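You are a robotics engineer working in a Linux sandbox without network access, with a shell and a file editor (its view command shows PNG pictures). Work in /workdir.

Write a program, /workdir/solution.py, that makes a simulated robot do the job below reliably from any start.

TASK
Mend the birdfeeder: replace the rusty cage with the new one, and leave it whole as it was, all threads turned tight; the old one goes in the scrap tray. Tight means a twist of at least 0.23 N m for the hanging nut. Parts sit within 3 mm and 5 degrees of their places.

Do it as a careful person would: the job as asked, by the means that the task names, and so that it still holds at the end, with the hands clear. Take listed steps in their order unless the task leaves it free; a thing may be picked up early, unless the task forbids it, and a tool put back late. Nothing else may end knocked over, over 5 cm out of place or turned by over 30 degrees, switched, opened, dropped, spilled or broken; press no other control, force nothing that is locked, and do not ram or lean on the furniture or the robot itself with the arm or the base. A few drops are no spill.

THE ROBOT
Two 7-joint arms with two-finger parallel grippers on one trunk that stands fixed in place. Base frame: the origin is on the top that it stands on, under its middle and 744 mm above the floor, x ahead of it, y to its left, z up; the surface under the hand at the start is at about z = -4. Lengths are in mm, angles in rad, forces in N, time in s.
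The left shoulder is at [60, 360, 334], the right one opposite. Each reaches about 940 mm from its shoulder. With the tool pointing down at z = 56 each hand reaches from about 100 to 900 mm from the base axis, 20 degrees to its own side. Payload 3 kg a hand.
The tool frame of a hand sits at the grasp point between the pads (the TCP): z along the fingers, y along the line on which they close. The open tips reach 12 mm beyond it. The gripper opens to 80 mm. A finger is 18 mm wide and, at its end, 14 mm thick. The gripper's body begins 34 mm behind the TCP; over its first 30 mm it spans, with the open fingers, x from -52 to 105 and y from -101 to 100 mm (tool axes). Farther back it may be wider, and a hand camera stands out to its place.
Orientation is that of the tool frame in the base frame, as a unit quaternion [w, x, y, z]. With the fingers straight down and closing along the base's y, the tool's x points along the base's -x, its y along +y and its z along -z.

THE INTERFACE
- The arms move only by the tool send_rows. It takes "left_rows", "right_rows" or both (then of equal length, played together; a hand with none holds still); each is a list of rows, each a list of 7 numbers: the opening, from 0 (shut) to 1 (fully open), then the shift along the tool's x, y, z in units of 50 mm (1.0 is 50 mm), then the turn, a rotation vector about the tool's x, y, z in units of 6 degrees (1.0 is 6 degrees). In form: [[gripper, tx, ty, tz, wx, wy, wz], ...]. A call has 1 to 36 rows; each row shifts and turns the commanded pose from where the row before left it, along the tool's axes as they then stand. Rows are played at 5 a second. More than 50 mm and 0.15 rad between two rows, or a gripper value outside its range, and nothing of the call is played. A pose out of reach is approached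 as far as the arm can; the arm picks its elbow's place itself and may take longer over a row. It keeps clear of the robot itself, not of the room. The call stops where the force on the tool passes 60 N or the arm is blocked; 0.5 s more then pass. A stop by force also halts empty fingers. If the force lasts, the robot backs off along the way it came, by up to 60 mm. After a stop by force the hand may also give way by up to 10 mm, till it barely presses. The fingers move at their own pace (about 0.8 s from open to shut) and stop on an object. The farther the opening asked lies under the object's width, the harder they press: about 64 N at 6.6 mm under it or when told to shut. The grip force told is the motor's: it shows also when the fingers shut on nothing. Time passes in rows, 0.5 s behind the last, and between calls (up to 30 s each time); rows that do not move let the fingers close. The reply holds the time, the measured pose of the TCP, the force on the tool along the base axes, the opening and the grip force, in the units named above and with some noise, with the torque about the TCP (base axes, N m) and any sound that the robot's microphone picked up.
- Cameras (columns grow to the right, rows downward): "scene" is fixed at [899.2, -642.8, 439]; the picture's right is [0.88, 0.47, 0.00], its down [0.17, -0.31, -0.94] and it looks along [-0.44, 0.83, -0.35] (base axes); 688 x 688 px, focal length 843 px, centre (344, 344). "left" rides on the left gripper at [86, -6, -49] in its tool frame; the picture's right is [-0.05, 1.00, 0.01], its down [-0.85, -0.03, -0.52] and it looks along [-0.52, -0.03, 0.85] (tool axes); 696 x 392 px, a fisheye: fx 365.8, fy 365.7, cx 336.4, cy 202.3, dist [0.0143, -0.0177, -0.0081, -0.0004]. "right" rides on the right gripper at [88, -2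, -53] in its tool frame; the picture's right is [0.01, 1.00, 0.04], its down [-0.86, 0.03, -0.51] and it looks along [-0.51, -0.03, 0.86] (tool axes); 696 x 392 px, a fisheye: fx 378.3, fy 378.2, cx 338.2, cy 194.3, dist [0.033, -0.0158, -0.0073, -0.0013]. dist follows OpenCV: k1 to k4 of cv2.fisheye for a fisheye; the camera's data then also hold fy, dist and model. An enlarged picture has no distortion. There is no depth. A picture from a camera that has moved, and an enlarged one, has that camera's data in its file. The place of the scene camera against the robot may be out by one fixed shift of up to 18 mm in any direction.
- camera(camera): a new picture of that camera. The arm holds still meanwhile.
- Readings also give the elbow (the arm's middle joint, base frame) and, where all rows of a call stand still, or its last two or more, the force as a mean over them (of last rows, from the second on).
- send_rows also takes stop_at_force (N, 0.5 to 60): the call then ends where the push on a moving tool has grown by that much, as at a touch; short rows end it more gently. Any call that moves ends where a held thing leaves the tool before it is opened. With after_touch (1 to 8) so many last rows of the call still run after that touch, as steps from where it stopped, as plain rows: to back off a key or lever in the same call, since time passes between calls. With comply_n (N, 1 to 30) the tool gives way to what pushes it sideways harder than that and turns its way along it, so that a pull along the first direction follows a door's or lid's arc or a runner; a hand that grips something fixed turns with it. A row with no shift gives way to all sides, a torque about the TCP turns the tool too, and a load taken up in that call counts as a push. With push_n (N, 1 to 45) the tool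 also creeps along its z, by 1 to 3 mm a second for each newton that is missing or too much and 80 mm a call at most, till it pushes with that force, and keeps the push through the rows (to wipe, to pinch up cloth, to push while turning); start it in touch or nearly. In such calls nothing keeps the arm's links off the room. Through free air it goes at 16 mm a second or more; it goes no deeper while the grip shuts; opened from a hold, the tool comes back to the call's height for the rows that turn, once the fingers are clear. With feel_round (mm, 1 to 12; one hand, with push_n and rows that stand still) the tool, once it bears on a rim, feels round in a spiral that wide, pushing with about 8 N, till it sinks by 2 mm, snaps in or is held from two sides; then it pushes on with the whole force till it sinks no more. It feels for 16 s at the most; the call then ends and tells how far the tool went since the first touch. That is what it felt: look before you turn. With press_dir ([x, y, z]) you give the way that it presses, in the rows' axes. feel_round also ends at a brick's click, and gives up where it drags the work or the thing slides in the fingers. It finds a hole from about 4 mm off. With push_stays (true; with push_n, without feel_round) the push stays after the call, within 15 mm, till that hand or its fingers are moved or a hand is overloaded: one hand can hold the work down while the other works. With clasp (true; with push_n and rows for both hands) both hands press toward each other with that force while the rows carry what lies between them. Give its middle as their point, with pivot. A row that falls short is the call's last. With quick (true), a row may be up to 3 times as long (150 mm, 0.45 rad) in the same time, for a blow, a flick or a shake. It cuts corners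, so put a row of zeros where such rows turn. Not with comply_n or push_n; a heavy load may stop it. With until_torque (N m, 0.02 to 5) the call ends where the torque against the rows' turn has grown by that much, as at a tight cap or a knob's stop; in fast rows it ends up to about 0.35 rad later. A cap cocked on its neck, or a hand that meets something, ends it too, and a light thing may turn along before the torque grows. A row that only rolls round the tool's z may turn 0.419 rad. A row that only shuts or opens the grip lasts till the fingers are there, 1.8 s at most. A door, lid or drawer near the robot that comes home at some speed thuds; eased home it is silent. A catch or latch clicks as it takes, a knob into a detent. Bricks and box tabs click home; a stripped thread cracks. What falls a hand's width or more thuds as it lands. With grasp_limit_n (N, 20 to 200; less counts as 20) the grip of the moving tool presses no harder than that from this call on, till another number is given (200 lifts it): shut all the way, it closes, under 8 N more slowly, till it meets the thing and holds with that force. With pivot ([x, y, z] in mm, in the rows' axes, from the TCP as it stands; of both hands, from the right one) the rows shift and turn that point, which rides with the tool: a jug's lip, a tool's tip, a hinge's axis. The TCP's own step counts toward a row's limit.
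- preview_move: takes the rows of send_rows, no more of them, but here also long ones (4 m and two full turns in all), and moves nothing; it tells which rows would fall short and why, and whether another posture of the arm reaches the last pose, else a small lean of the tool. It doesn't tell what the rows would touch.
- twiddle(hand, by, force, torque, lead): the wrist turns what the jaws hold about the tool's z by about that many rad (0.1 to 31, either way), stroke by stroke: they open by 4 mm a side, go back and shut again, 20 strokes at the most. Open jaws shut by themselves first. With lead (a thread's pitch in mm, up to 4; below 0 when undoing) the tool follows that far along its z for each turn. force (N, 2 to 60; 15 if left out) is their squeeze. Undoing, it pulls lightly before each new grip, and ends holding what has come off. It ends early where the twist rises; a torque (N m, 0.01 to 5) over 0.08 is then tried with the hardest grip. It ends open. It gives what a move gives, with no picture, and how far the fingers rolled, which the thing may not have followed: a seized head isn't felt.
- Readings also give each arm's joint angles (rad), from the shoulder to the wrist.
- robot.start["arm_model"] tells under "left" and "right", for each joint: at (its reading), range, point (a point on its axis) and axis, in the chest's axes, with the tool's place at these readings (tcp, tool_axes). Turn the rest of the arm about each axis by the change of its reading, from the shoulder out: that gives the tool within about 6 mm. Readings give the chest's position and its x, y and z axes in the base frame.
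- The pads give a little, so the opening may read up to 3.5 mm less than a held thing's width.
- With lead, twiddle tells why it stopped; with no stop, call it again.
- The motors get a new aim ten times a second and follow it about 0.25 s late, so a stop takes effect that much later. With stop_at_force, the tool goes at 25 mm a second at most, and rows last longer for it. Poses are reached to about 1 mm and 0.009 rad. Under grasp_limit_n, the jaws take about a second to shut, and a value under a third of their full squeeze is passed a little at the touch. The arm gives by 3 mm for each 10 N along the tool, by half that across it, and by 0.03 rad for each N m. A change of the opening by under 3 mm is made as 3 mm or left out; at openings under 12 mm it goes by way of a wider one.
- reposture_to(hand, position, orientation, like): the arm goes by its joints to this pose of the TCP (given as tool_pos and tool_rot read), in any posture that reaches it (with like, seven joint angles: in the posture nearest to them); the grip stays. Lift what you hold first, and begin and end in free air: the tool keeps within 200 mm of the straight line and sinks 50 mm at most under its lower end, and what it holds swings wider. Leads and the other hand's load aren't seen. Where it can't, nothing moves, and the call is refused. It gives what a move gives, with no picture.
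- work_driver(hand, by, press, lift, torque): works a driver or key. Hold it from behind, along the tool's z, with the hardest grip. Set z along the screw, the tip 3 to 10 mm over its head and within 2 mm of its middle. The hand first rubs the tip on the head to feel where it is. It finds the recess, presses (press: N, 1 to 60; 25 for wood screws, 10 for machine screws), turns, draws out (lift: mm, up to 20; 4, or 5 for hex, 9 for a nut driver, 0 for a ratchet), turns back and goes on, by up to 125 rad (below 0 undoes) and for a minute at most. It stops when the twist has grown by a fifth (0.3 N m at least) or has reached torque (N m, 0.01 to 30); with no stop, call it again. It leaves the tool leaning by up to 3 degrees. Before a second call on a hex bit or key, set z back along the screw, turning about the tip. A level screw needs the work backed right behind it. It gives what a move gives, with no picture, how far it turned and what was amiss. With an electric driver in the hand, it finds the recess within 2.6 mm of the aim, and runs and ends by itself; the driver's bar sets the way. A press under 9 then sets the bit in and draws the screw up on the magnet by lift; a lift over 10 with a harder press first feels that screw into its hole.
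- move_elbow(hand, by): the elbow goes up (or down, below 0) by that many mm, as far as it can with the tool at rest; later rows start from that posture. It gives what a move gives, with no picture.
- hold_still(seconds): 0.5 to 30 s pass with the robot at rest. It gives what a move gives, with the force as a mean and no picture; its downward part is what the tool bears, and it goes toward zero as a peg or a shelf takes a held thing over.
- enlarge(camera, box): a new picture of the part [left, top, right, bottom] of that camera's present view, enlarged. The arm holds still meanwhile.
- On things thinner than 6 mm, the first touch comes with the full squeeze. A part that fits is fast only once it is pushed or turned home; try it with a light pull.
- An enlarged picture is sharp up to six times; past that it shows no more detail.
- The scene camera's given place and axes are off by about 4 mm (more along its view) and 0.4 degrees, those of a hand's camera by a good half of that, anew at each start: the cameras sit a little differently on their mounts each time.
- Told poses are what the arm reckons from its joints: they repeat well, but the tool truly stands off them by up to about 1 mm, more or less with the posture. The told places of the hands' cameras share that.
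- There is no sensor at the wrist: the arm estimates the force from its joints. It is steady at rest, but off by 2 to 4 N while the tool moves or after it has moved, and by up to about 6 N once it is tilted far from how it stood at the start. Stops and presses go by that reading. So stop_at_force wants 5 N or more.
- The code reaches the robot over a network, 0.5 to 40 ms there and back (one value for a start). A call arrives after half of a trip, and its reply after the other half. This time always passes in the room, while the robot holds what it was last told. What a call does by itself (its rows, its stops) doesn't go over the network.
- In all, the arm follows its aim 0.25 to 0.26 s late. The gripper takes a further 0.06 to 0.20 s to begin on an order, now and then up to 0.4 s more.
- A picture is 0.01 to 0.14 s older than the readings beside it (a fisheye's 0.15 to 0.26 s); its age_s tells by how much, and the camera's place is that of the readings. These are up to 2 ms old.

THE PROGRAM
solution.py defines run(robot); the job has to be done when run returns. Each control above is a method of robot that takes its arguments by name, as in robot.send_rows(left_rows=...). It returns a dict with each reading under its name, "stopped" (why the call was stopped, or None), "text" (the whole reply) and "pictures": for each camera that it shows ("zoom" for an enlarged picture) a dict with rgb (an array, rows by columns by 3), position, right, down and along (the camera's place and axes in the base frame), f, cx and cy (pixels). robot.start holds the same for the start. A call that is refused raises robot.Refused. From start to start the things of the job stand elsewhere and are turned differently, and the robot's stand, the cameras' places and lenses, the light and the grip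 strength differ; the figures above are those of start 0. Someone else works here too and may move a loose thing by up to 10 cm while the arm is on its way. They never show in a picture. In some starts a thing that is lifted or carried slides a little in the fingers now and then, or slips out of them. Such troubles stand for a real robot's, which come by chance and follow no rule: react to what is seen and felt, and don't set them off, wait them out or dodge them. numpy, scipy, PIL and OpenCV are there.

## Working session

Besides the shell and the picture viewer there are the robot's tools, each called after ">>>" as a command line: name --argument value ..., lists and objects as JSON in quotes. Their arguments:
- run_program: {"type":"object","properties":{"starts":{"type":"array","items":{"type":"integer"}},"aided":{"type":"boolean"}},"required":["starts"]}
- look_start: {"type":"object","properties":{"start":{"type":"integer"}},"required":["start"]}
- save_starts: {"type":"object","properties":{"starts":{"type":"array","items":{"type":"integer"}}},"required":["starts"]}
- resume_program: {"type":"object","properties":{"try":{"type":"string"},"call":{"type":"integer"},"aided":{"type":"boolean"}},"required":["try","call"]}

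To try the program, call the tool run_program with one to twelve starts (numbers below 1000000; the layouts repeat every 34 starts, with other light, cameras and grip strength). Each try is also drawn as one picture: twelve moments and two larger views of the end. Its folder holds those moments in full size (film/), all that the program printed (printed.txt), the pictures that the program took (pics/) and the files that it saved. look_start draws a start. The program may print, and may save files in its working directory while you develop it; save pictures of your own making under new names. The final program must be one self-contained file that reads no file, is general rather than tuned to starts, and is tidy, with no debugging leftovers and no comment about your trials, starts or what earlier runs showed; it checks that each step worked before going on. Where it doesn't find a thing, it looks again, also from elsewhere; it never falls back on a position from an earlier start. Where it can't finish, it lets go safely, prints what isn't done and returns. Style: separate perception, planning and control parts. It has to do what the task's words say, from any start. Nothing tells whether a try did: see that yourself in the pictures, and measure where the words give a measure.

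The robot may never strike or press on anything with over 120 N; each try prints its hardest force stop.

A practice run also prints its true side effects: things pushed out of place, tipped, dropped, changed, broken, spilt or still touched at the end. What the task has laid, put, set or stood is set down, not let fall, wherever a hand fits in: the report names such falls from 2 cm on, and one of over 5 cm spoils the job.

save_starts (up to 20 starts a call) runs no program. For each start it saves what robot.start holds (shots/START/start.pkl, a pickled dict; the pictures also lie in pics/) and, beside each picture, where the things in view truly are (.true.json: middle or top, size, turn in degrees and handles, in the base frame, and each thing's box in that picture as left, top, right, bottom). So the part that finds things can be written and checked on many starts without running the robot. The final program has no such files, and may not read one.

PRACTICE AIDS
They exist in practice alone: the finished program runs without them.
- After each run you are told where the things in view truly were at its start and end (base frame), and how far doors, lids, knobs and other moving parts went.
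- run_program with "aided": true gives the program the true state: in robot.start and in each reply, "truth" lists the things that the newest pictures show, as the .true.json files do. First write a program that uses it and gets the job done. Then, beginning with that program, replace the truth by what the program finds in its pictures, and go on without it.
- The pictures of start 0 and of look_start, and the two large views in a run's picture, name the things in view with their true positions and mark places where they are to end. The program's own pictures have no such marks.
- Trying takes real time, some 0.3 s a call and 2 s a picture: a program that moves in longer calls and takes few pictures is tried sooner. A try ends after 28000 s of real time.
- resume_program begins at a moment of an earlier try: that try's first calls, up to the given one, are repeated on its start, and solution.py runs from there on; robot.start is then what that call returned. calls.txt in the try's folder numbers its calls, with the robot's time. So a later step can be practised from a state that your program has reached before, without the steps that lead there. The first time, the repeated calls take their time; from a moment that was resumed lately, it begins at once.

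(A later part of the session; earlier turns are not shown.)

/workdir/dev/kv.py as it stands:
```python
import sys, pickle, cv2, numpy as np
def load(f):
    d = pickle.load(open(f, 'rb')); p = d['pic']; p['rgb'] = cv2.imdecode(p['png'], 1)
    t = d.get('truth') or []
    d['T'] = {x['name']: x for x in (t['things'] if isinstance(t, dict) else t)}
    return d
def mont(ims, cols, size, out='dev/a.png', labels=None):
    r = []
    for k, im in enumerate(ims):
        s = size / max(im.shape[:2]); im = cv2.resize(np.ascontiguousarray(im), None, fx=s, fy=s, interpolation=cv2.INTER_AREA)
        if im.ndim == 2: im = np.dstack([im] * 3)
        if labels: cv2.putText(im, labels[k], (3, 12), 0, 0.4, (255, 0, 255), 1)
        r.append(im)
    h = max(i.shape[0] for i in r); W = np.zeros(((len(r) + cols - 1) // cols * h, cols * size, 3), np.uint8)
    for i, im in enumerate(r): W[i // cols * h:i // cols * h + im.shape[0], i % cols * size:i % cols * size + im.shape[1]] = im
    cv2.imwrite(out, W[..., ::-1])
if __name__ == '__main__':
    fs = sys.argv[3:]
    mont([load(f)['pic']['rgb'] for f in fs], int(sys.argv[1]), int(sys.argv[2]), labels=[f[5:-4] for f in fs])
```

View /workdir/dev/a.png

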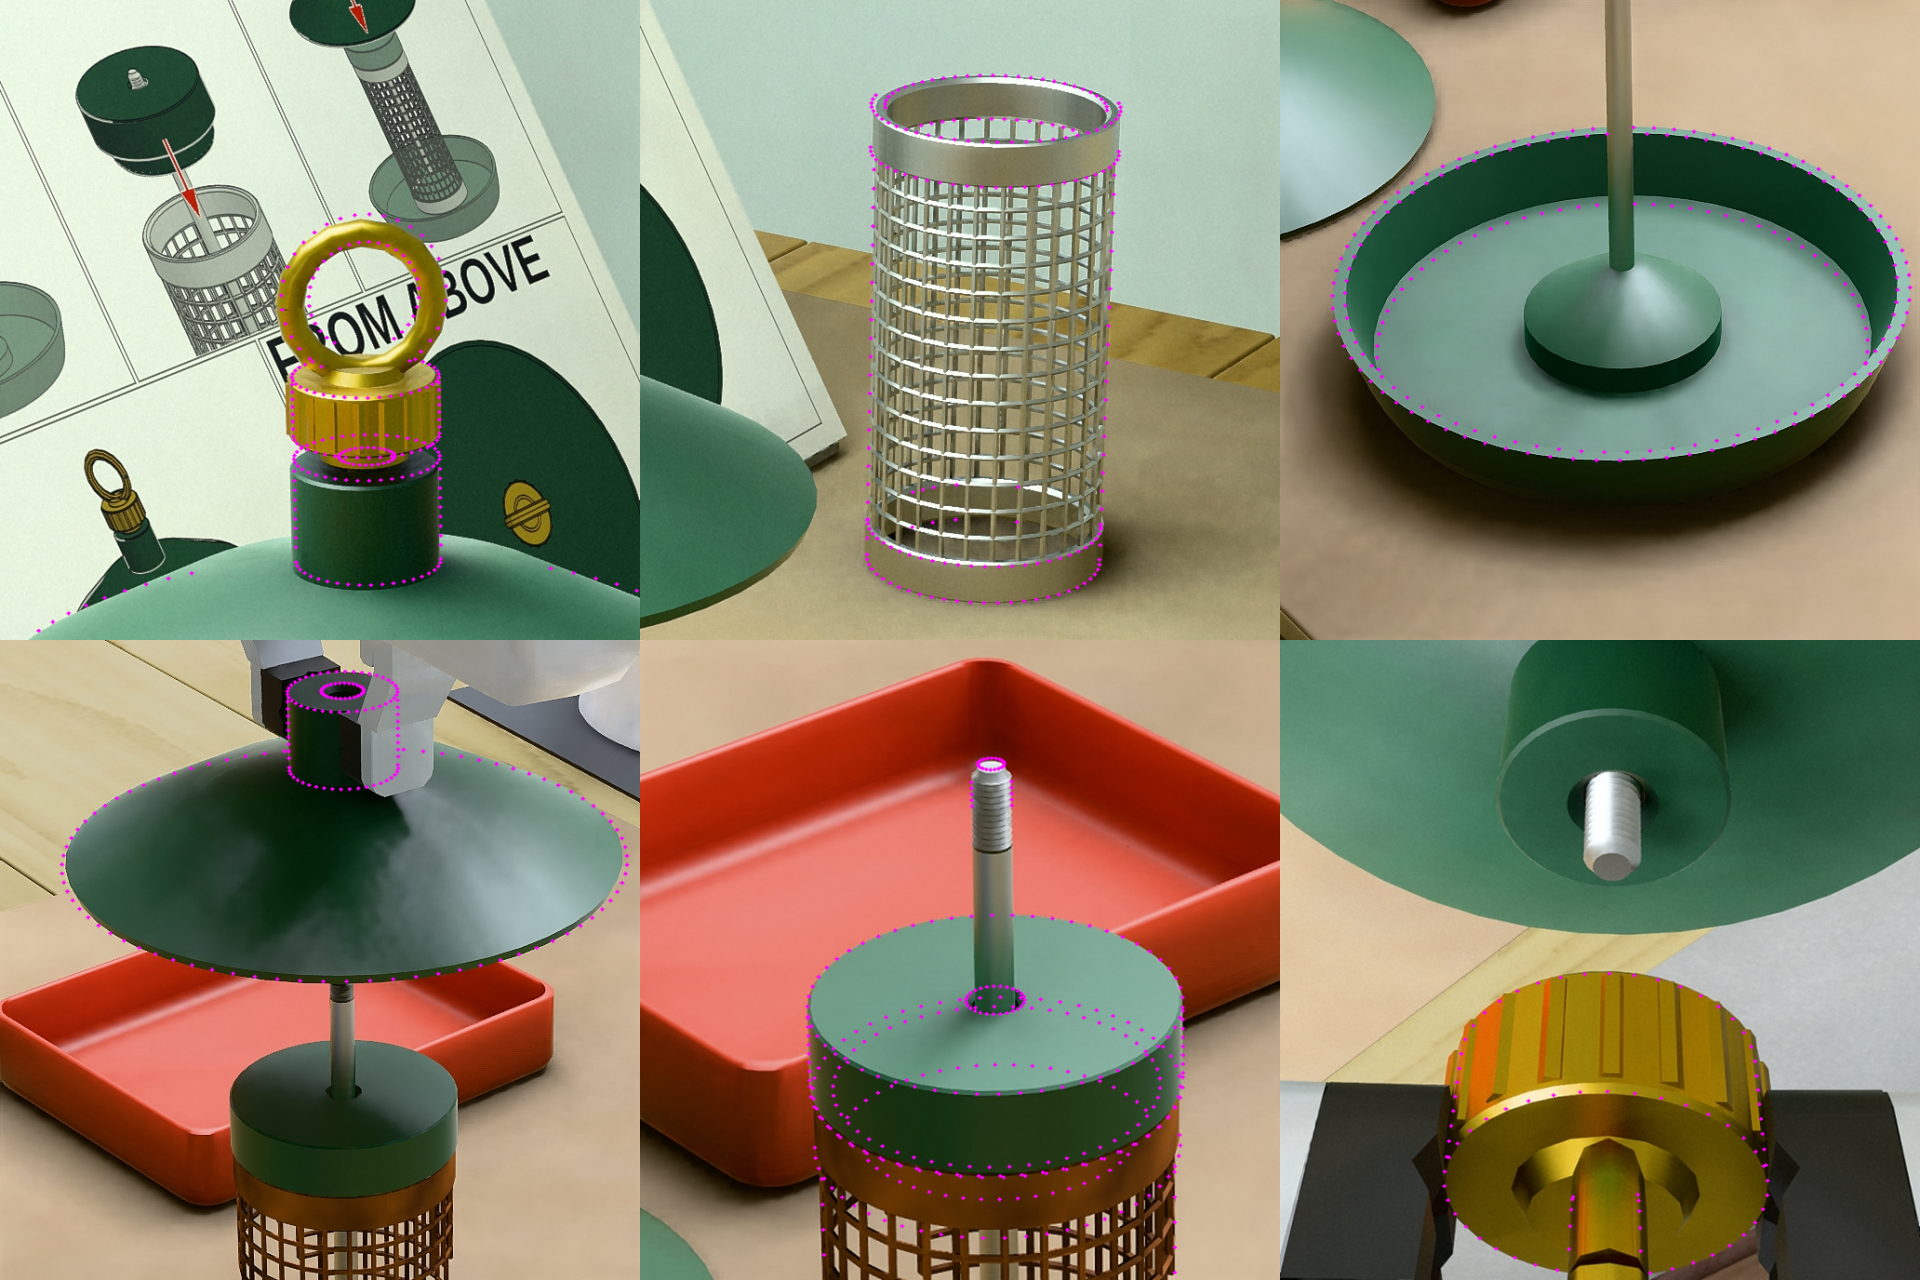

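```bash
cd /workdir && ls . dev src runs && cat src/a_model.py
```

```text
.:
dev
pics
runs
shots
solution.py
src
start0

dev:
a.png
e1.py
e2.py
e3.py
e4.py
e5.py
e6.py
e7.py
e8.py
ik.py
kv.py
lib0.py
m0.png
m1.png
mont.py
pv.py
show.sh
t1.py

runs:
002_start0
003_start1
004_start1
005_start1
006_start1
007_start1
008_start1
009_start1
010_start0
010_start10
010_start11
010_start13
010_start14
010_start2
010_start4
010_start8
011_start11
011_start13
011_start14
011_start2

src:
a_model.py
b_fit.py
"""Mends the birdfeeder: nut, hood and collar come off, the rusty cage goes to the scrap
tray, the new cage goes on, and the feeder is put together again and turned tight.

Parts of the file: geometry and models, perception, planning, control, the job.
Lengths are in mm, angles in rad, forces in N, torques in N m.
"""
from dataclasses import dataclass, replace

import cv2
import numpy as np
from scipy import ndimage
from scipy.spatial.transform import Rotation

# ======================================================================================
# Geometry and models
# ======================================================================================

UP = np.array([0.0, 0.0, 1.0])


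class Trouble(Exception):
    """A step did not work."""


class Dropped(Trouble):
    """The held part has left the fingers."""


def unit(v):
    return v / np.maximum(np.linalg.norm(v, axis=-1, keepdims=True), 1e-9)


def rotation(vector):
    return Rotation.from_rotvec(vector).as_matrix()


def rotation_vector(matrix):
    return Rotation.from_matrix(matrix).as_rotvec()


def swing(a, b):
    """The least rotation that takes direction a to direction b."""
    normal = np.cross(a, b)
    return rotation(unit(normal) * np.arctan2(np.linalg.norm(normal), a @ b))


def heading(angle):
    return np.array([np.cos(angle), np.sin(angle), 0.0])


def at_height(point, z):
    return np.array([point[0], point[1], z], float)


def apart(a, b):
    """Level distance of two points."""
    return float(np.hypot(a[0] - b[0], a[1] - b[1]))


@dataclass
class Pose:
    """Place and axes of a tool or of a part (the middle of its foot; z is its axis)."""
    p: np.ndarray
    R: np.ndarray

    def __matmul__(self, other):
        return Pose(self.p + self.R @ other.p, self.R @ other.R)

    def inverse(self):
        return Pose(-self.R.T @ self.p, self.R.T)

    def moved(self, shift):
        return Pose(self.p + shift, self.R)

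    def along(self, distance):
        return self.p + distance * self.R[:, 2]

    @property
    def lean(self):
        return float(np.arccos(np.clip(self.R[2, 2], -1, 1)))

    @property
    def yaw(self):
        return float(np.arctan2(self.R[1, 0], self.R[0, 0]))


def upright(point, yaw=0.0):
    return Pose(np.array(point, float), rotation(UP * yaw))


@dataclass(frozen=True)
class Shape:
    """A round part at nominal size, as (radius, height) pairs about its axis.

    All parts of a feeder share one scale, which is measured.
    """
    name: str
    colour: str
    section: tuple       # outline of the solid's half section
    rims: tuple          # circles that show as edges
    walls: tuple         # (radius, from, to): cylinders whose sides show
    seat: float = 0.0    # height of its foot in the whole feeder
    waist: float = 0.0   # width where it is gripped
    hold: float = 0.0    # height of the pads' middle when it is carried
    ring: tuple = None   # (radius, height, wire radius) of an eye in its x-z plane

    @property
    def radius(self):
        return max(r for r, _ in self.section)

    @property
    def height(self):
        return sum(self.ring) if self.ring else max(z for _, z in self.section)


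BASE = Shape("feeder base", "green",
             section=((0, 0), (62, 0), (70, 22), (67, 22), (60, 5), (23.5, 5), (23.5, 11),
                      (3, 23), (3, 169.5), (2, 171), (0, 171)),
             rims=((70, 22), (67, 22), (60, 5)), walls=())
ROD = replace(BASE, name="rod", colour=None, rims=((2, 171),), walls=((3, 163, 169),))
NEW_CAGE = Shape("new cage", "steel",
                 section=((25.2, 0), (27.4, 0), (27.4, 100.5), (28.3, 100.5), (28.3, 111.5),
                          (25.2, 111.5)),
                 rims=((28.3, 111), (25.2, 111), (25.2, 100.5), (28.3, 100.5), (25.2, 9),
                       (27.4, 9), (25.2, 0), (27.4, 0)),
                 walls=((27.4, 0, 100),), seat=5.0, waist=56.5, hold=104.0)
OLD_CAGE = replace(NEW_CAGE, name="rusty cage", colour="rust")
COLLAR = Shape("collar", "green",
               section=((4, 0), (22, 0), (24.5, 3), (24.5, 8), (28.7, 8), (28.7, 22.3), (4, 22.3)),
               rims=((28.7, 22), (4.5, 22.3), (28.7, 8), (22, 0)), walls=((28.7, 8, 22),),
               seat=108.5, waist=57.2, hold=22.3)
HOOD = Shape("hood", "green",
             section=((5, 14.5), (35, 14.5), (68, 0), (68, 2), (13, 25), (13, 44.7), (5, 44.7)),
             rims=((68, 2), (13, 44.5), (5, 44.7), (13, 25)), walls=((13, 26, 44),),
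             seat=116.5, waist=25.8, hold=39.0)
NUT = Shape("hanging nut", "brass",
            section=((0, 0), (8, 0), (8, 4), (13, 4), (13, 15), (7.5, 15), (7, 17), (0, 17)),
            rims=((13, 15), (13, 4)), walls=((13, 4, 15),), ring=(12.3, 29.7, 2.4),
            seat=161.2, waist=25.8, hold=13.0)
NUT_SHOULDER = 17.0      # height of the face that the ring stands on
THREAD_LENGTH = 7.0      # rise of the nut from tight to off
THREAD_PITCH = 1.0
PAD_MIDDLE = 3.0         # how far the pads' middle lies beyond the TCP
FINGER_TIP = 12.0
```

```bash
cd /workdir && cat src/b_fit.py && cat dev/pv.py && cat dev/t1.py
```

```text
# ======================================================================================
# Perception: pictures in, poses out
# ======================================================================================

def ramp(x, low, high):
    return np.clip((x - low) / (high - low), 0, 1).astype(np.float32)


def sample(image, pixels):
    """Bilinear values of an image at pixels (..., 2); zero outside it."""
    flat = pixels.reshape(-1, 2).astype(np.float32)
    count = len(flat)
    padded = np.pad(flat, ((0, 1024 - count % 1024), (0, 0))).reshape(-1, 1024, 2)
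    values = cv2.remap(image, padded, None, cv2.INTER_LINEAR)
    return values.reshape(-1, *image.shape[2:])[:count].reshape(pixels.shape[:-1] + image.shape[2:])


class Lens:
    """A camera's place and optics."""

    def __init__(self, data, pose=None):
        self.data = data
        self.pose = pose or Pose(np.array(data["position"], float),
                                 np.column_stack([data["right"], data["down"], data["along"]]))
        self.size = np.array(data["rgb"].shape[1::-1])

    def project(self, points):
        local = (points - self.pose.p) @ self.pose.R
        if self.data.get("model") == "fisheye":
            off_axis = np.maximum(np.hypot(local[..., 0], local[..., 1]), 1e-9)
            angle = np.minimum(np.arctan2(off_axis, local[..., 2]), 1.3)
            gain = angle * np.polyval([*self.data["dist"][::-1], 1], angle ** 2) / off_axis
        else:
            gain = 1 / np.maximum(local[..., 2], 1.0)
        focal = [self.data["f"], self.data.get("fy", self.data["f"])]
        return local[..., :2] * gain[..., None] * focal + [self.data["cx"] - 0.5, self.data["cy"] - 0.5]

    def shows(self, pixels, border=3):
        return np.all((pixels >= border) & (pixels < self.size - 1 - border), axis=-1)

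    def pixels_per_mm(self, point):
        return self.data["f"] / np.linalg.norm(point - self.pose.p)


class View(Lens):
    """A picture with its edge and colour maps. `hand` is (tool pose, opening) for a hand camera."""

    def __init__(self, data, shift=0.0, hand=None):
        super().__init__(data)
        self.pose = self.pose.moved(shift)
        self.hand = hand
        rgb = cv2.GaussianBlur(data["rgb"].astype(np.float32), (0, 0), 0.8 if "dist" in data else 1.3)
        self.tone = np.log(rgb + 25)
        self.rgb = rgb
        self._maps = {}

    def hidden_by_fingers(self, points):
        if self.hand is None:
            return np.zeros(points.shape[:-1], bool)
        tool, opening = self.hand
        eye = (self.pose.p - tool.p) @ tool.R
        way = (points - self.pose.p) @ tool.R + 1e-9
        hidden = False
        for side in (-1, 1):
            box = np.array([[-12, side * (opening / 2 - 1), -45], [12, side * (opening / 2 + 28), 14]])
            a, b = (box[0] - eye) / way, (box[1] - eye) / way
            enter, leave = np.minimum(a, b).max(-1), np.maximum(a, b).min(-1)
            hidden = hidden | ((enter < leave) & (enter < 1) & (leave > 0))
        return hidden

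    def edges(self, level):
        """Edges as doubled-angle vectors of length up to one, at 1 / 2**level of the size."""
        if "edges" not in self._maps:
            gx = cv2.Sobel(self.tone, cv2.CV_32F, 1, 0) / 8
            gy = cv2.Sobel(self.tone, cv2.CV_32F, 0, 1) / 8
            field = np.dstack([(gx * gx - gy * gy).sum(2), 2 * (gx * gy).sum(2)])
            power = np.linalg.norm(field, axis=2)
            floor = 6 * np.median(power) + 0.008 ** 2
            self._maps["edges"] = field / (cv2.dilate(power, np.ones((5, 5))) + floor)[..., None]
        if level not in self._maps:
            field = self._maps["edges"]
            for _ in range(level):
                field = 2 * cv2.pyrDown(field)
            field = cv2.GaussianBlur(field, (0, 0), 0.9)
            length = np.linalg.norm(field, axis=2, keepdims=True) + 1e-6
            self._maps[level] = field * np.tanh(1.3 * length) / length
        return self._maps[level]

    def colour(self, name):
        """How much each pixel looks like that material, from 0 to 1."""
        if name not in self._maps:
            red, green, blue = np.moveaxis(self.tone, 2, 0)
            warm, yellow = red - green, green - blue
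            if name == "green":
                value = ramp(-warm, 0.08, 0.2)
            elif name == "brass":
                value = ramp(yellow, 0.55, 0.85) * ramp(warm, -0.1, 0.0)
            elif name == "red":
                value = ramp(warm - yellow, 0.2, 0.35) * ramp(warm, 0.3, 0.42)
            elif name == "rust":
                value = ramp(warm, 0.2, 0.35) * ramp(yellow, 0.1, 0.25)
            else:
                grey = self.tone.mean(2)
                detail = np.abs(grey - cv2.GaussianBlur(grey, (0, 0), 2))
                value = ramp(cv2.GaussianBlur(detail, (0, 0), 3), 0.015, 0.04)
                value *= ramp(warm, -0.25, -0.15) * ramp(-warm, -0.4, -0.3)
            self._maps[name] = value
        return self._maps[name]


def unhidden(shape, points, eye):
    """Which points on a part are not covered by the part itself, seen from the eye."""
    steps = np.geomspace(0.7, 1.5 * max(shape.height, 2 * shape.radius), 70)
    rays = points[:, None] + steps[:, None] * unit(eye - points)[:, None]
    solid = np.zeros((int(shape.height * 5) + 3, int(shape.radius * 5) + 3), np.uint8)
    cv2.fillPoly(solid, [np.int32(np.array(shape.section) * 5)], 1)
    solid = cv2.erode(solid, np.ones((3, 3)))
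    covered = sample(solid, 5 * np.dstack([np.hypot(rays[..., 0], rays[..., 1]), rays[..., 2]])) > 0
    if shape.ring:
        radius, height, wire = shape.ring
        gap = np.hypot(np.hypot(rays[..., 0], rays[..., 2] - height) - radius, rays[..., 1])
        covered |= gap < wire - 0.2
    return ~covered.any(1)


def outline(shape, pose, scale, view):
    """Points and tangents, in the part's own nominal frame, of the edges that a view shows."""
    eye = (view.pose.p - pose.p) @ pose.R / scale
    points, tangents = [], []
    for radius, height in shape.rims:
        angle = np.linspace(0, 2 * np.pi, int(9 * np.sqrt(radius)) + 8, endpoint=False)
        out = np.column_stack([np.cos(angle), np.sin(angle), 0 * angle])
        points.append(radius * out + height * UP)
        tangents.append(np.cross(UP, out))
    for radius, low, high in shape.walls:
        if np.hypot(*eye[:2]) > 1.5 * radius:
            heights = np.linspace(low, high, int(2 * np.sqrt(high - low)) + 3)[1:-1, None]
            for side in (-1, 1):
                angle = np.arctan2(eye[1], eye[0]) + side * np.arccos(radius / np.hypot(*eye[:2]))
                points.append(radius * heading(angle) + heights * UP)
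                tangents.append(np.tile(UP, (len(heights), 1)))
    if shape.ring:
        radius, height, wire = shape.ring
        angle = np.linspace(-1.0, np.pi + 1.0, 30)
        out = np.column_stack([np.cos(angle), 0 * angle, np.sin(angle)])
        middle, tangent = radius * out + height * UP, np.cross([0, 1, 0], out)
        for side in (-1, 1):
            points.append(middle + side * wire * unit(np.cross(tangent, eye - middle)))
            tangents.append(tangent)
    points, tangents = np.vstack(points), np.vstack(tangents)
    world = pose.p + scale * points @ pose.R.T
    keep = unhidden(shape, points, eye) & view.shows(view.project(world)) & ~view.hidden_by_fingers(world)
    return points[keep], tangents[keep]


def skin(shape):
    """Points spread over a part, a little inside its outline."""
    radius, height = np.array([pair for pair in shape.section if pair[0] > 0.3 * shape.radius]).T
    angle = np.linspace(0, 2 * np.pi, 10, endpoint=False)[:, None] + np.arange(len(radius))
    return np.dstack([0.85 * radius * np.cos(angle), 0.85 * radius * np.sin(angle),
                      height + 0 * angle]).reshape(-1, 3)


def varied(shape, pose, scale, changes):
    """Places and axes after changes (..., 6): a shift, and a turn about the grip point."""
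    axes = rotation(changes[..., 3:6]) @ pose.R
    return pose.along(scale * shape.hold) + changes[..., :3] - scale * shape.hold * axes[..., 2], axes


def match(view, shape, lines, places, axes, scale, blur):
    """How well each of many poses of a part matches a view's edges and colours."""
    points, tangents = lines
    if len(points) < 12:
        return np.zeros(len(places))
    turned = np.swapaxes(axes, -1, -2)
    world = places[:, None] + scale * points @ turned
    pixels = view.project(world)
    tx, ty = np.moveaxis(unit(view.project(world + 0.3 * tangents @ turned) - pixels), -1, 0)
    level = int(np.clip(np.round(np.log2(blur * view.pixels_per_mm(world.mean((0, 1))))), 0, 5))
    field = sample(view.edges(level), pixels / 2 ** level)
    score = (field[..., 0] * (ty * ty - tx * tx) - field[..., 1] * 2 * tx * ty).mean(1)
    if shape.colour:
        inside = view.project(places[:, None] + scale * skin(shape) @ turned)
        score = score + 0.4 * sample(view.colour(shape.colour), inside).mean(1)
    return score


def search(views, shape, pose, scale, spread):
    """The best matching pose near a guess, by a swarm that narrows step by step.

    `spread` is a matrix (6 or 7, n) whose columns are the likely changes: shift, turn, scale.
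    """
    random = np.random.default_rng(0)
    swarm = random.normal(size=(1500, spread.shape[1]))
    swarm[:300] *= 0.3
    reach, best = np.abs(spread[:3]).max(), pose
    for width in (0.35, 0.22, 0.14, 0.08, 0.05, 0.03):
        changes = swarm @ spread.T
        places, axes = varied(shape, pose, scale, changes)
        scores = sum(match(view, shape, outline(shape, best, scale, view), places, axes, scale,
                           max(0.6 * width * reach, 0.15)) for view in views)
        order = np.argsort(-scores)[:40]
        best = Pose(places[order[0]], axes[order[0]])
        jitter = random.normal(size=(12, *swarm[order].shape)) * np.linspace(0, width, 12)[:, None, None]
        swarm = (swarm[order] + jitter).reshape(-1, spread.shape[1])
    return best


def nearest_edges(view, pixels, normals, reach):
    """Distance along each normal to the likeliest edge within reach, and that edge's weight."""
    offsets = np.arange(-np.ceil(reach) - 2, np.ceil(reach) + 3)
    line = pixels[:, None] + offsets[:, None] * normals[:, None]
    across = normals[:, None, ::-1] * [1, -1]
    profile = sum(sample(view.tone, np.clip(line + k * across, 0, view.size - 1)) for k in (-1.5, 0, 1.5)) / 3
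    slope = np.linalg.norm(profile[:, 2:] - profile[:, :-2], axis=2) / 2
    before, here, after = slope[:, :-2], slope[:, 1:-1], slope[:, 2:]
    strength = here ** 2 / (here ** 2 + 0.012 ** 2) * ((here >= before) & (here > after))
    pick = np.argmax(strength * here ** 0.25 * np.exp(-(offsets[2:-2] / reach) ** 2), axis=1)
    before, here, after, strength = (a[np.arange(len(pick)), pick] for a in (before, here, after, strength))
    return offsets[2:-2][pick] + np.clip((after - before) / (4 * here - 2 * before - 2 * after + 1e-9), -1, 1), strength


@dataclass
class Fit:
    pose: Pose
    scale: float
    quality: float       # share of the expected edges that were found


def refine(views, shape, pose, scale, spread, scale_spread=0.0, reaches=(1.2, 0.8, 0.6, 0.4, 0.4)):
    """Least-squares fit of a part's edges to the views, from a close guess."""
    spread = np.block([[spread, np.zeros((6, 1))], [np.zeros(spread.shape[1]), scale_spread]])
    state = np.zeros(spread.shape[1])
    probes = np.vstack([0 * state, 0.01 * np.eye(len(state))])
    quality = 0.0
    for reach in reaches:
        changes = (state + probes) @ spread.T
        places, axes = varied(shape, pose, scale, changes)
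        scales = scale + changes[:, 6]
        normal_matrix, pull, found = np.eye(len(state)), -state, []
        for view in views:
            points, tangents = outline(shape, Pose(places[0], axes[0]), scales[0], view)
            if len(points) < 12:
                continue
            world = places[:, None] + scales[:, None, None] * points @ np.swapaxes(axes, 1, 2)
            pixels = view.project(world)
            normals = unit(view.project(world[0] + 0.3 * tangents @ axes[0].T) - pixels[0])[:, ::-1] * [1, -1]
            width = max(reach * view.pixels_per_mm(world[0].mean(0)), 1.5)
            miss, strength = nearest_edges(view, pixels[0], normals, 1.5 * width)
            weight = strength / (1 + (2 * miss / width) ** 2) / width ** 2
            slopes = ((pixels[1:] - pixels[0]) * normals).sum(2) / 0.01
            normal_matrix = normal_matrix + (slopes * weight) @ slopes.T
            pull = pull + (slopes * weight) @ miss
            found.extend((strength > 0.4) & (np.abs(miss) < width))
        state = state + np.linalg.solve(normal_matrix, pull)
        quality = float(np.mean(found)) if found else 0.0
    change = spread @ state
    return Fit(Pose(*varied(shape, pose, scale, change)), scale + change[6], quality)


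def likely(level=0.0, height=0.0, lean=0.0, yaw=0.0):
    """The spread of a part's pose along and about the base's axes."""
    return np.diag([level, level, height, lean, lean, yaw])

import sys, glob, json, time
sys.path.insert(0, 'dev')
from kv import *
from PIL import Image
for f in sorted(glob.glob('src/[a-z]_*.py')): exec(open(f).read())
np.set_printoptions(precision=2, suppress=True, linewidth=170)
TN = {'feeder base': BASE, 'new cage': NEW_CAGE, 'rusty cage': OLD_CAGE, 'green collar': COLLAR, 'green hood': HOOD, 'hanging nut': NUT}
def tool_of(d):
    c = d['cam']; w, x, y, z = d['read'][c + '_tool_rot']
    return Pose(np.array(d['read'][c + '_tool_pos']), Rotation.from_quat([x, y, z, w]).as_matrix())
def kview(f):
    d = load(f); c = d['cam']
    v = View(d['pic'], d.get('shift', 0.0), None if c == 'scene' else (tool_of(d), d['read'][c + '_grip_width'])); v.T = d['T']; v.d = d
    return v
def pview(f):
    p = json.load(open(f[:-4] + '.json')); p['rgb'] = np.array(Image.open(f).convert('RGB')); return View(p)
def tpose(T, n): t = T[n]; return upright([*t['centre'][:2], t['foot_top_z'][0]], np.radians(t['yaw']))
def draw(v, items, im=None):
    im = v.data['rgb'].copy() if im is None else im
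    for shape, pose, s in items:
        P, _ = outline(shape, pose, s, v)
        for u in v.project(pose.p + s * P @ pose.R.T): cv2.circle(im, (int(u[0] * 16), int(u[1] * 16)), 24, (255, 0, 255), -1, cv2.LINE_AA, 4)
    return im
exec(open('dev/pv.py').read())
ims=[]; s=1.025
def go(f, shape, p, yaw=0, s=s, others=()):
    v=pview(f); t=time.time()
    sp=likely(4,2 if v.data['f']<3000 else 5,0,0.2 if shape.ring else 0)
    g=search([v],shape,upright(p,yaw),s,sp); F=refine([v],shape,g,s,sp)
    print(f,shape.name,g.p,F.pose.p,round(F.quality,2),round(time.time()-t,2))
    ims.append(draw(v,[(shape,F.pose,s)]+[(o,F.pose.moved(UP*s*(o.seat-shape.seat)),s) for o in others]))
go('runs/002_start0/pics/001_zoom.png',NUT,[483,41,178],np.radians(-143),1.064,[HOOD])
go('runs/002_start0/pics/013_zoom.png',NEW_CAGE,[463,349,4],0,1.064)
go('runs/005_start1/pics/126_zoom.png',BASE,[540,56,8])
go('runs/004_start1/pics/064_zoom.png',HOOD,[539,57,208])
go('runs/004_start1/pics/072_zoom.png',COLLAR,[540,56,119],others=[ROD,NEW_CAGE])
go('runs/004_start1/pics/049_zoom.png',NUT,[540,56,204],np.radians(135))
mont(ims,3,640)
```

```bash
cd /workdir && cat dev/lib0.py && cat dev/kv.py dev/show.sh dev/mont.py && nproc && free -g
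```

```text
import pickle
import numpy as np, cv2
from scipy.spatial.transform import Rotation as Rot
np.set_printoptions(precision=2, suppress=True, linewidth=160)
UP = np.array([0, 0, 1.0])

def frame(az, tilt=0.0):
    d = np.array([np.cos(az), np.sin(az), 0])
    z = np.sin(tilt) * d - np.cos(tilt) * UP
    x = np.cos(tilt) * d + np.sin(tilt) * UP
    return np.column_stack([x, np.cross(z, x), z])

def quat(R):
    x, y, z, w = Rot.from_matrix(R).as_quat()
    return [float(w), float(x), float(y), float(z)]

class Rig:
    def __init__(self, robot):
        self.robot = robot
        self.last = robot.start
        self.n = 0
    def call(self, name, **kw):
        r = getattr(self.robot, name)(**kw)
        if 'left_tool_pos' in r or 'right_tool_pos' in r:
            self.last = {**self.last, **r}
        return r
    def truth(self, r=None):
        r = r or self.call('camera', camera='scene')
        t = r['truth']
        if isinstance(t, dict): t = t['things']
        return {x['name']: x for x in t}

class Arm:
    def __init__(self, rig, side):
        self.rig, self.side = rig, side
        self.grip = 1.0 if rig.last[side + '_grip_force'] < 3 else 0.0
    def get(self, k): return np.array(self.rig.last[f'{self.side}_{k}'], float)
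    @property
    def p(self): return self.get('tool_pos')
    @property
    def R(self):
        w, x, y, z = self.get('tool_rot')
        return Rot.from_quat([x, y, z, w]).as_matrix()
    def show(self, tag=''):
        R = self.R
        az = np.degrees(np.arctan2(R[0, 1], -R[1, 1]))
        print(f"{tag:14s} t={self.rig.last['time']:.1f} p={self.p} az={az:.1f} z={R[:,2]*57.3} F={self.get('wrist_force')} T={self.get('wrist_torque')} w={self.get('grip_width')} gf={self.get('grip_force')} stop={str(self.rig.last['stopped'])[:90]}")
    def rows_to(self, p, R=None, step=45.0, turn=0.14):
        p0, R0 = self.p, self.R
        R = R0 if R is None else R
        rv = Rot.from_matrix(R0.T @ R).as_rotvec()
        d = np.array(p, float) - p0
        n = int(max(1, np.ceil(np.linalg.norm(d) / step), np.ceil(np.linalg.norm(rv) / turn)))
        rows = []
        for i in range(n):
            Ri = R0 @ Rot.from_rotvec(rv * i / n).as_matrix()
            rows.append([self.grip, *(Ri.T @ d / n / 50), *(np.degrees(rv / n) / 6)])
        return rows
    def send(self, rows, **kw):
        for i in range(0, len(rows), 36):
            r = self.rig.call('send_rows', **{self.side + '_rows': [[float(v) for v in x] for x in rows[i:i + 36]]}, **kw)
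            if r['stopped']: break
        return r
    def go(self, p, R=None, step=45.0, turn=0.14, **kw):
        return self.send(self.rows_to(p, R, step, turn), **kw)
    def jaws(self, g, **kw):
        self.grip = g
        return self.send([[g, 0, 0, 0, 0, 0, 0]] * 2, **kw)
    def roll(self, a, rate=0.3, **kw):
        n = int(np.ceil(abs(a) / rate))
        return self.send([[self.grip, 0, 0, 0, 0, 0, np.degrees(a / n) / 6]] * n, **kw)

def project(pic, P):
    P = np.atleast_2d(P) - pic['position']
    x, y, z = P @ pic['right'], P @ pic['down'], P @ pic['along']
    if pic.get('model') == 'fisheye':
        r = np.hypot(x, y); th = np.arctan2(r, z); k = pic['dist']
        td = th * (1 + k[0]*th**2 + k[1]*th**4 + k[2]*th**6 + k[3]*th**8)
        s = td / np.maximum(r, 1e-9)
    else:
        s = 1 / z
    return np.column_stack([pic['cx'] + pic['f'] * x * s, pic['cy'] + pic.get('fy', pic['f']) * y * s])

def zoom_at(rig, cam, P, half):
    pic = rig.call('camera', camera=cam)['pictures'][cam] if cam != 'scene' else rig.scene
    u, v = project(pic, P)[0]
    h = half * pic['f'] / np.linalg.norm(np.array(P) - pic['position'])
    H, W = pic['rgb'].shape[:2]
    return rig.call('enlarge', camera=cam, box=[int(max(0,u-h)), int(max(0,v-h)), int(min(W,u+h)), int(min(H,v+h))])

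import builtins
def print(*a, **k):
    with open('log.txt', 'a') as f: builtins.print(*a, **k, file=f)
def tr(rig, names=('hanging nut','feeder base','green hood'), r=None):
    T = rig.truth(r)
    print('     ', ' | '.join(f"{n}: {T[n]['centre']} y{T[n]['yaw']} t{T[n]['tilt']} {T[n]['foot_top_z']}" for n in (names or T) if n in T and 'centre' in T[n]))
    return T
def extra(r): print('     ', [l for l in r['text'].split('\n') if not l.startswith(('left','right','chest','time'))])
def row(g, d=(0,0,0), a=0.0): return [g, d[0]/50, d[1]/50, d[2]/50, 0, 0, np.degrees(a)/6]

def keep(rig, tag, r, cam):
    pic = dict(list(r['pictures'].values())[0]) if cam not in r['pictures'] else dict(r['pictures'][cam])
    pic['png'] = cv2.imencode('.png', pic.pop('rgb'))[1]
    t = r.get('truth', [])
    rig.n += 1
    pickle.dump(dict(pic=pic, cam=cam, truth=t, read={k: v for k, v in rig.last.items() if k.startswith(('left', 'right'))}), open(f'k{rig.n:03d}_{tag}.pkl', 'wb'))
def look(rig, tag, cam, P, half):
    if cam == 'scene': pic = rig.scene
    else:
        p0 = rig.robot.start['pictures'][cam]; a0 = Arm(Rig(rig.robot), cam); a = Arm(rig, cam)
        D = a.R @ a0.R.T
        pic = {**p0, 'position': a.p + D @ (p0['position'] - a0.p), **{k: D @ p0[k] for k in ('right', 'down', 'along')}}
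    u, v = project(pic, P)[0]
    H, W = pic['rgb'].shape[:2]
    h = min(max(half * pic['f'] / np.linalg.norm(np.array(P) - pic['position']), 58), H / 2)
    u, v = np.clip(u, h, W - h), np.clip(v, h, H - h)
    r = rig.call('enlarge', camera=cam, box=[int(u-h), int(v-h), int(u+h), int(v+h)])
    keep(rig, tag, r, cam)
    return r
import sys, pickle, cv2, numpy as np
def load(f):
    d = pickle.load(open(f, 'rb')); p = d['pic']; p['rgb'] = cv2.imdecode(p['png'], 1)
    t = d.get('truth') or []
    d['T'] = {x['name']: x for x in (t['things'] if isinstance(t, dict) else t)}
    return d
def mont(ims, cols, size, out='dev/a.png', labels=None):
    r = []
    for k, im in enumerate(ims):
        s = size / max(im.shape[:2]); im = cv2.resize(np.ascontiguousarray(im), None, fx=s, fy=s, interpolation=cv2.INTER_AREA)
        if im.ndim == 2: im = np.dstack([im] * 3)
        if labels: cv2.putText(im, labels[k], (3, 12), 0, 0.4, (255, 0, 255), 1)
        r.append(im)
    h = max(i.shape[0] for i in r); W = np.zeros(((len(r) + cols - 1) // cols * h, cols * size, 3), np.uint8)
    for i, im in enumerate(r): W[i // cols * h:i // cols * h + im.shape[0], i % cols * size:i % cols * size + im.shape[1]] = im
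    cv2.imwrite(out, W[..., ::-1])
if __name__ == '__main__':
    fs = sys.argv[3:]
    mont([load(f)['pic']['rgb'] for f in fs], int(sys.argv[1]), int(sys.argv[2]), labels=[f[5:-4] for f in fs])
d=${1:-$(ls -d runs/* | tail -1)}
cat $d/log.txt | sed 's/z=\[[^]]*\] //; s/ stop=None//; s/\.0,/,/g; s/\.0\]/]/g; s/  */ /g' | grep -v "^left\|^chest" | cut -c1-200; tail -1 $d/calls.txt
import sys
from PIL import Image, ImageDraw
# usage: mont.py out cols size files...
out, cols, size, files = sys.argv[1], int(sys.argv[2]), int(sys.argv[3]), sys.argv[4:]
ims=[]
for f in files:
    im=Image.open(f).convert('RGB'); s=size/max(im.size); im=im.resize((int(im.width*s),int(im.height*s)),Image.LANCZOS)
    ImageDraw.Draw(im).text((3,3),'/'.join(f.split('/')[-3::2]),fill=(255,0,255)); ims.append(im)
h=max(i.height for i in ims); rows=(len(ims)+cols-1)//cols
W=Image.new('RGB',(cols*size,rows*h))
for i,im in enumerate(ims): W.paste(im,((i%cols)*size,(i//cols)*h))
W.save(out)
2
               total        used        free      shared  buff/cache   available
Mem:               3           0           3           0           0           3
Swap:              0           0           0
```

```bash
cd /workdir && cat dev/e8.py; cat dev/e7.py; python3 dev/kv.py 3 640 runs/010_start{0,4,11}/k00{1,2,3}*.pkl; ls runs/010_start0 pics
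```

```text
def run(robot):
    rig = Rig(robot); L, A = Arm(rig, 'left'), Arm(rig, 'right')
    rig.scene = robot.start['pictures']['scene']
    T = rig.truth(robot.start)
    N = T['hanging nut']; c = np.array(N['centre']); top = N['foot_top_z'][1]; s = T['feeder base']['size'][2] / 171
    L.go([540, 380, 400])
    az = np.radians((N['yaw'] - 230) % 180 + 230)
    A.go([c[0], c[1], top + 45]); A.roll(np.pi - az); A.go([c[0], c[1], top + 25], frame(az))
    A.jaws(0.55)
    A.go([c[0], c[1], N['foot_top_z'][0] + 18 * s + 13.5], step=15)
    A.jaws(0)
    out = c - [60, -360, 0]; out[2] = 0; out /= np.linalg.norm(out)
    d = A.R.T @ (-out * 0.13 * 45)
    A.send([row(0, d / 3)] * 3 + [row(0)] * 3, push_n=45)
    A.send([row(0, a=-0.14)] * 8, push_n=45)
    for k in range(6):
        ts = []
        for i in range(8):
            r = A.send([row(0, a=0.07)], push_n=45); ts.append(float(A.get('wrist_torque')[2]))
            if 'crack' in r['text'] or 'sound' in r['text'] or r['stopped']: extra(r)
        T = rig.truth(); print(ts, round(np.mean(ts), 2), 'base', T['feeder base']['yaw'], 'rel', (T['hanging nut']['yaw'] - T['feeder base']['yaw'] + 180) % 360 - 180, A.get('grip_width'))
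    A.send([row(0, -d / 3)] * 3 + [row(0)] * 5, push_n=1)
    A.jaws(0.55)
    A.go(A.p + [0,0,60])

def run(robot):
    rig = Rig(robot); L, A = Arm(rig, 'left'), Arm(rig, 'right')
    rig.scene = robot.start['pictures']['scene']
    T = rig.truth(robot.start)
    keep(rig, 'scene', robot.start, 'scene')
    L.go([540, 290, 400], frame(np.pi, 0.54)); L.show()
    A.go([540, -130, 400], frame(np.pi, 0.54)); A.show()
    for c in ('left', 'right'): keep(rig, 'survey', rig.call('camera', camera=c), c)
    N = T['hanging nut']; c = np.array(N['centre']); top = N['foot_top_z'][1]; s = T['feeder base']['size'][2] / 171
    C = T['new cage']; n = np.array([*C['centre'][:2], C['foot_top_z'][1]])
    L.go(n + [0, 0, 60], frame(np.radians(220), np.pi / 4)); look(rig, 'newcage', 'left', n, 50)
    L.go([540, 380, 350])
    A.go([c[0], c[1], top + 40], frame(np.radians(125), np.pi / 4)); look(rig, 'feeder', 'right', c - [0,0,70], 85); look(rig, 'nut', 'right', c, 30)
    az = np.radians((N['yaw'] - 110) % 180 + 110)
    A.go([c[0], c[1], top + 25], frame(np.radians(150))); look(rig, 'nut', 'right', c, 35)
    A.roll(-np.pi); A.go([c[0], c[1], top + 25]); look(rig, 'nut', 'right', c, 35)
    A.roll(np.radians(330) - az); A.go([c[0], c[1], top + 25], frame(az)); A.show()
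    A.jaws(0.55)
    A.go([c[0], c[1], N['foot_top_z'][0] + 18 * s + 13.5], step=15); A.show('down')
    A.jaws(0); A.show('shut')
    out = c - [60, -360, 0]; out[2] = 0; out /= np.linalg.norm(out)
    def rel(tag):
        T = rig.truth(); print(tag, 'base', T['feeder base']['centre'], T['feeder base']['yaw'], 'rel', (T['hanging nut']['yaw'] - T['feeder base']['yaw'] + 180) % 360 - 180, T['hanging nut']['foot_top_z'], round(s, 3))
    rel('start')
    d = A.R.T @ (-out * 0.13 * 38)
    A.send([row(0, d / 3)] * 3 + [row(0)] * 3, push_n=38); A.show('push')
    look(rig, 'grip', 'scene', c, 50)
    for sign in (-1, 1):
        ts = []
        for i in range(10):
            A.send([row(0, a=sign * 0.07)] * 2, push_n=38); ts.append(float(A.get('wrist_torque')[2]))
        print(ts); A.show(); rel('turned')
    A.send([row(0, -d / 3)] * 3 + [row(0)] * 5, push_n=1); A.show('unload')
    A.jaws(0.55); A.show('open')
    A.go(A.p + [0,0,60])
pics:

runs/010_start0:
calls.txt
film
film.png
k001_scene.pkl
k002_survey.pkl
k003_survey.pkl
k004_newcage.pkl
k005_feeder.pkl
k006_nut.pkl
k007_nut.pkl
k008_nut.pkl
k009_grip.pkl
log.txt
pics
printed.txt
solution.py
```

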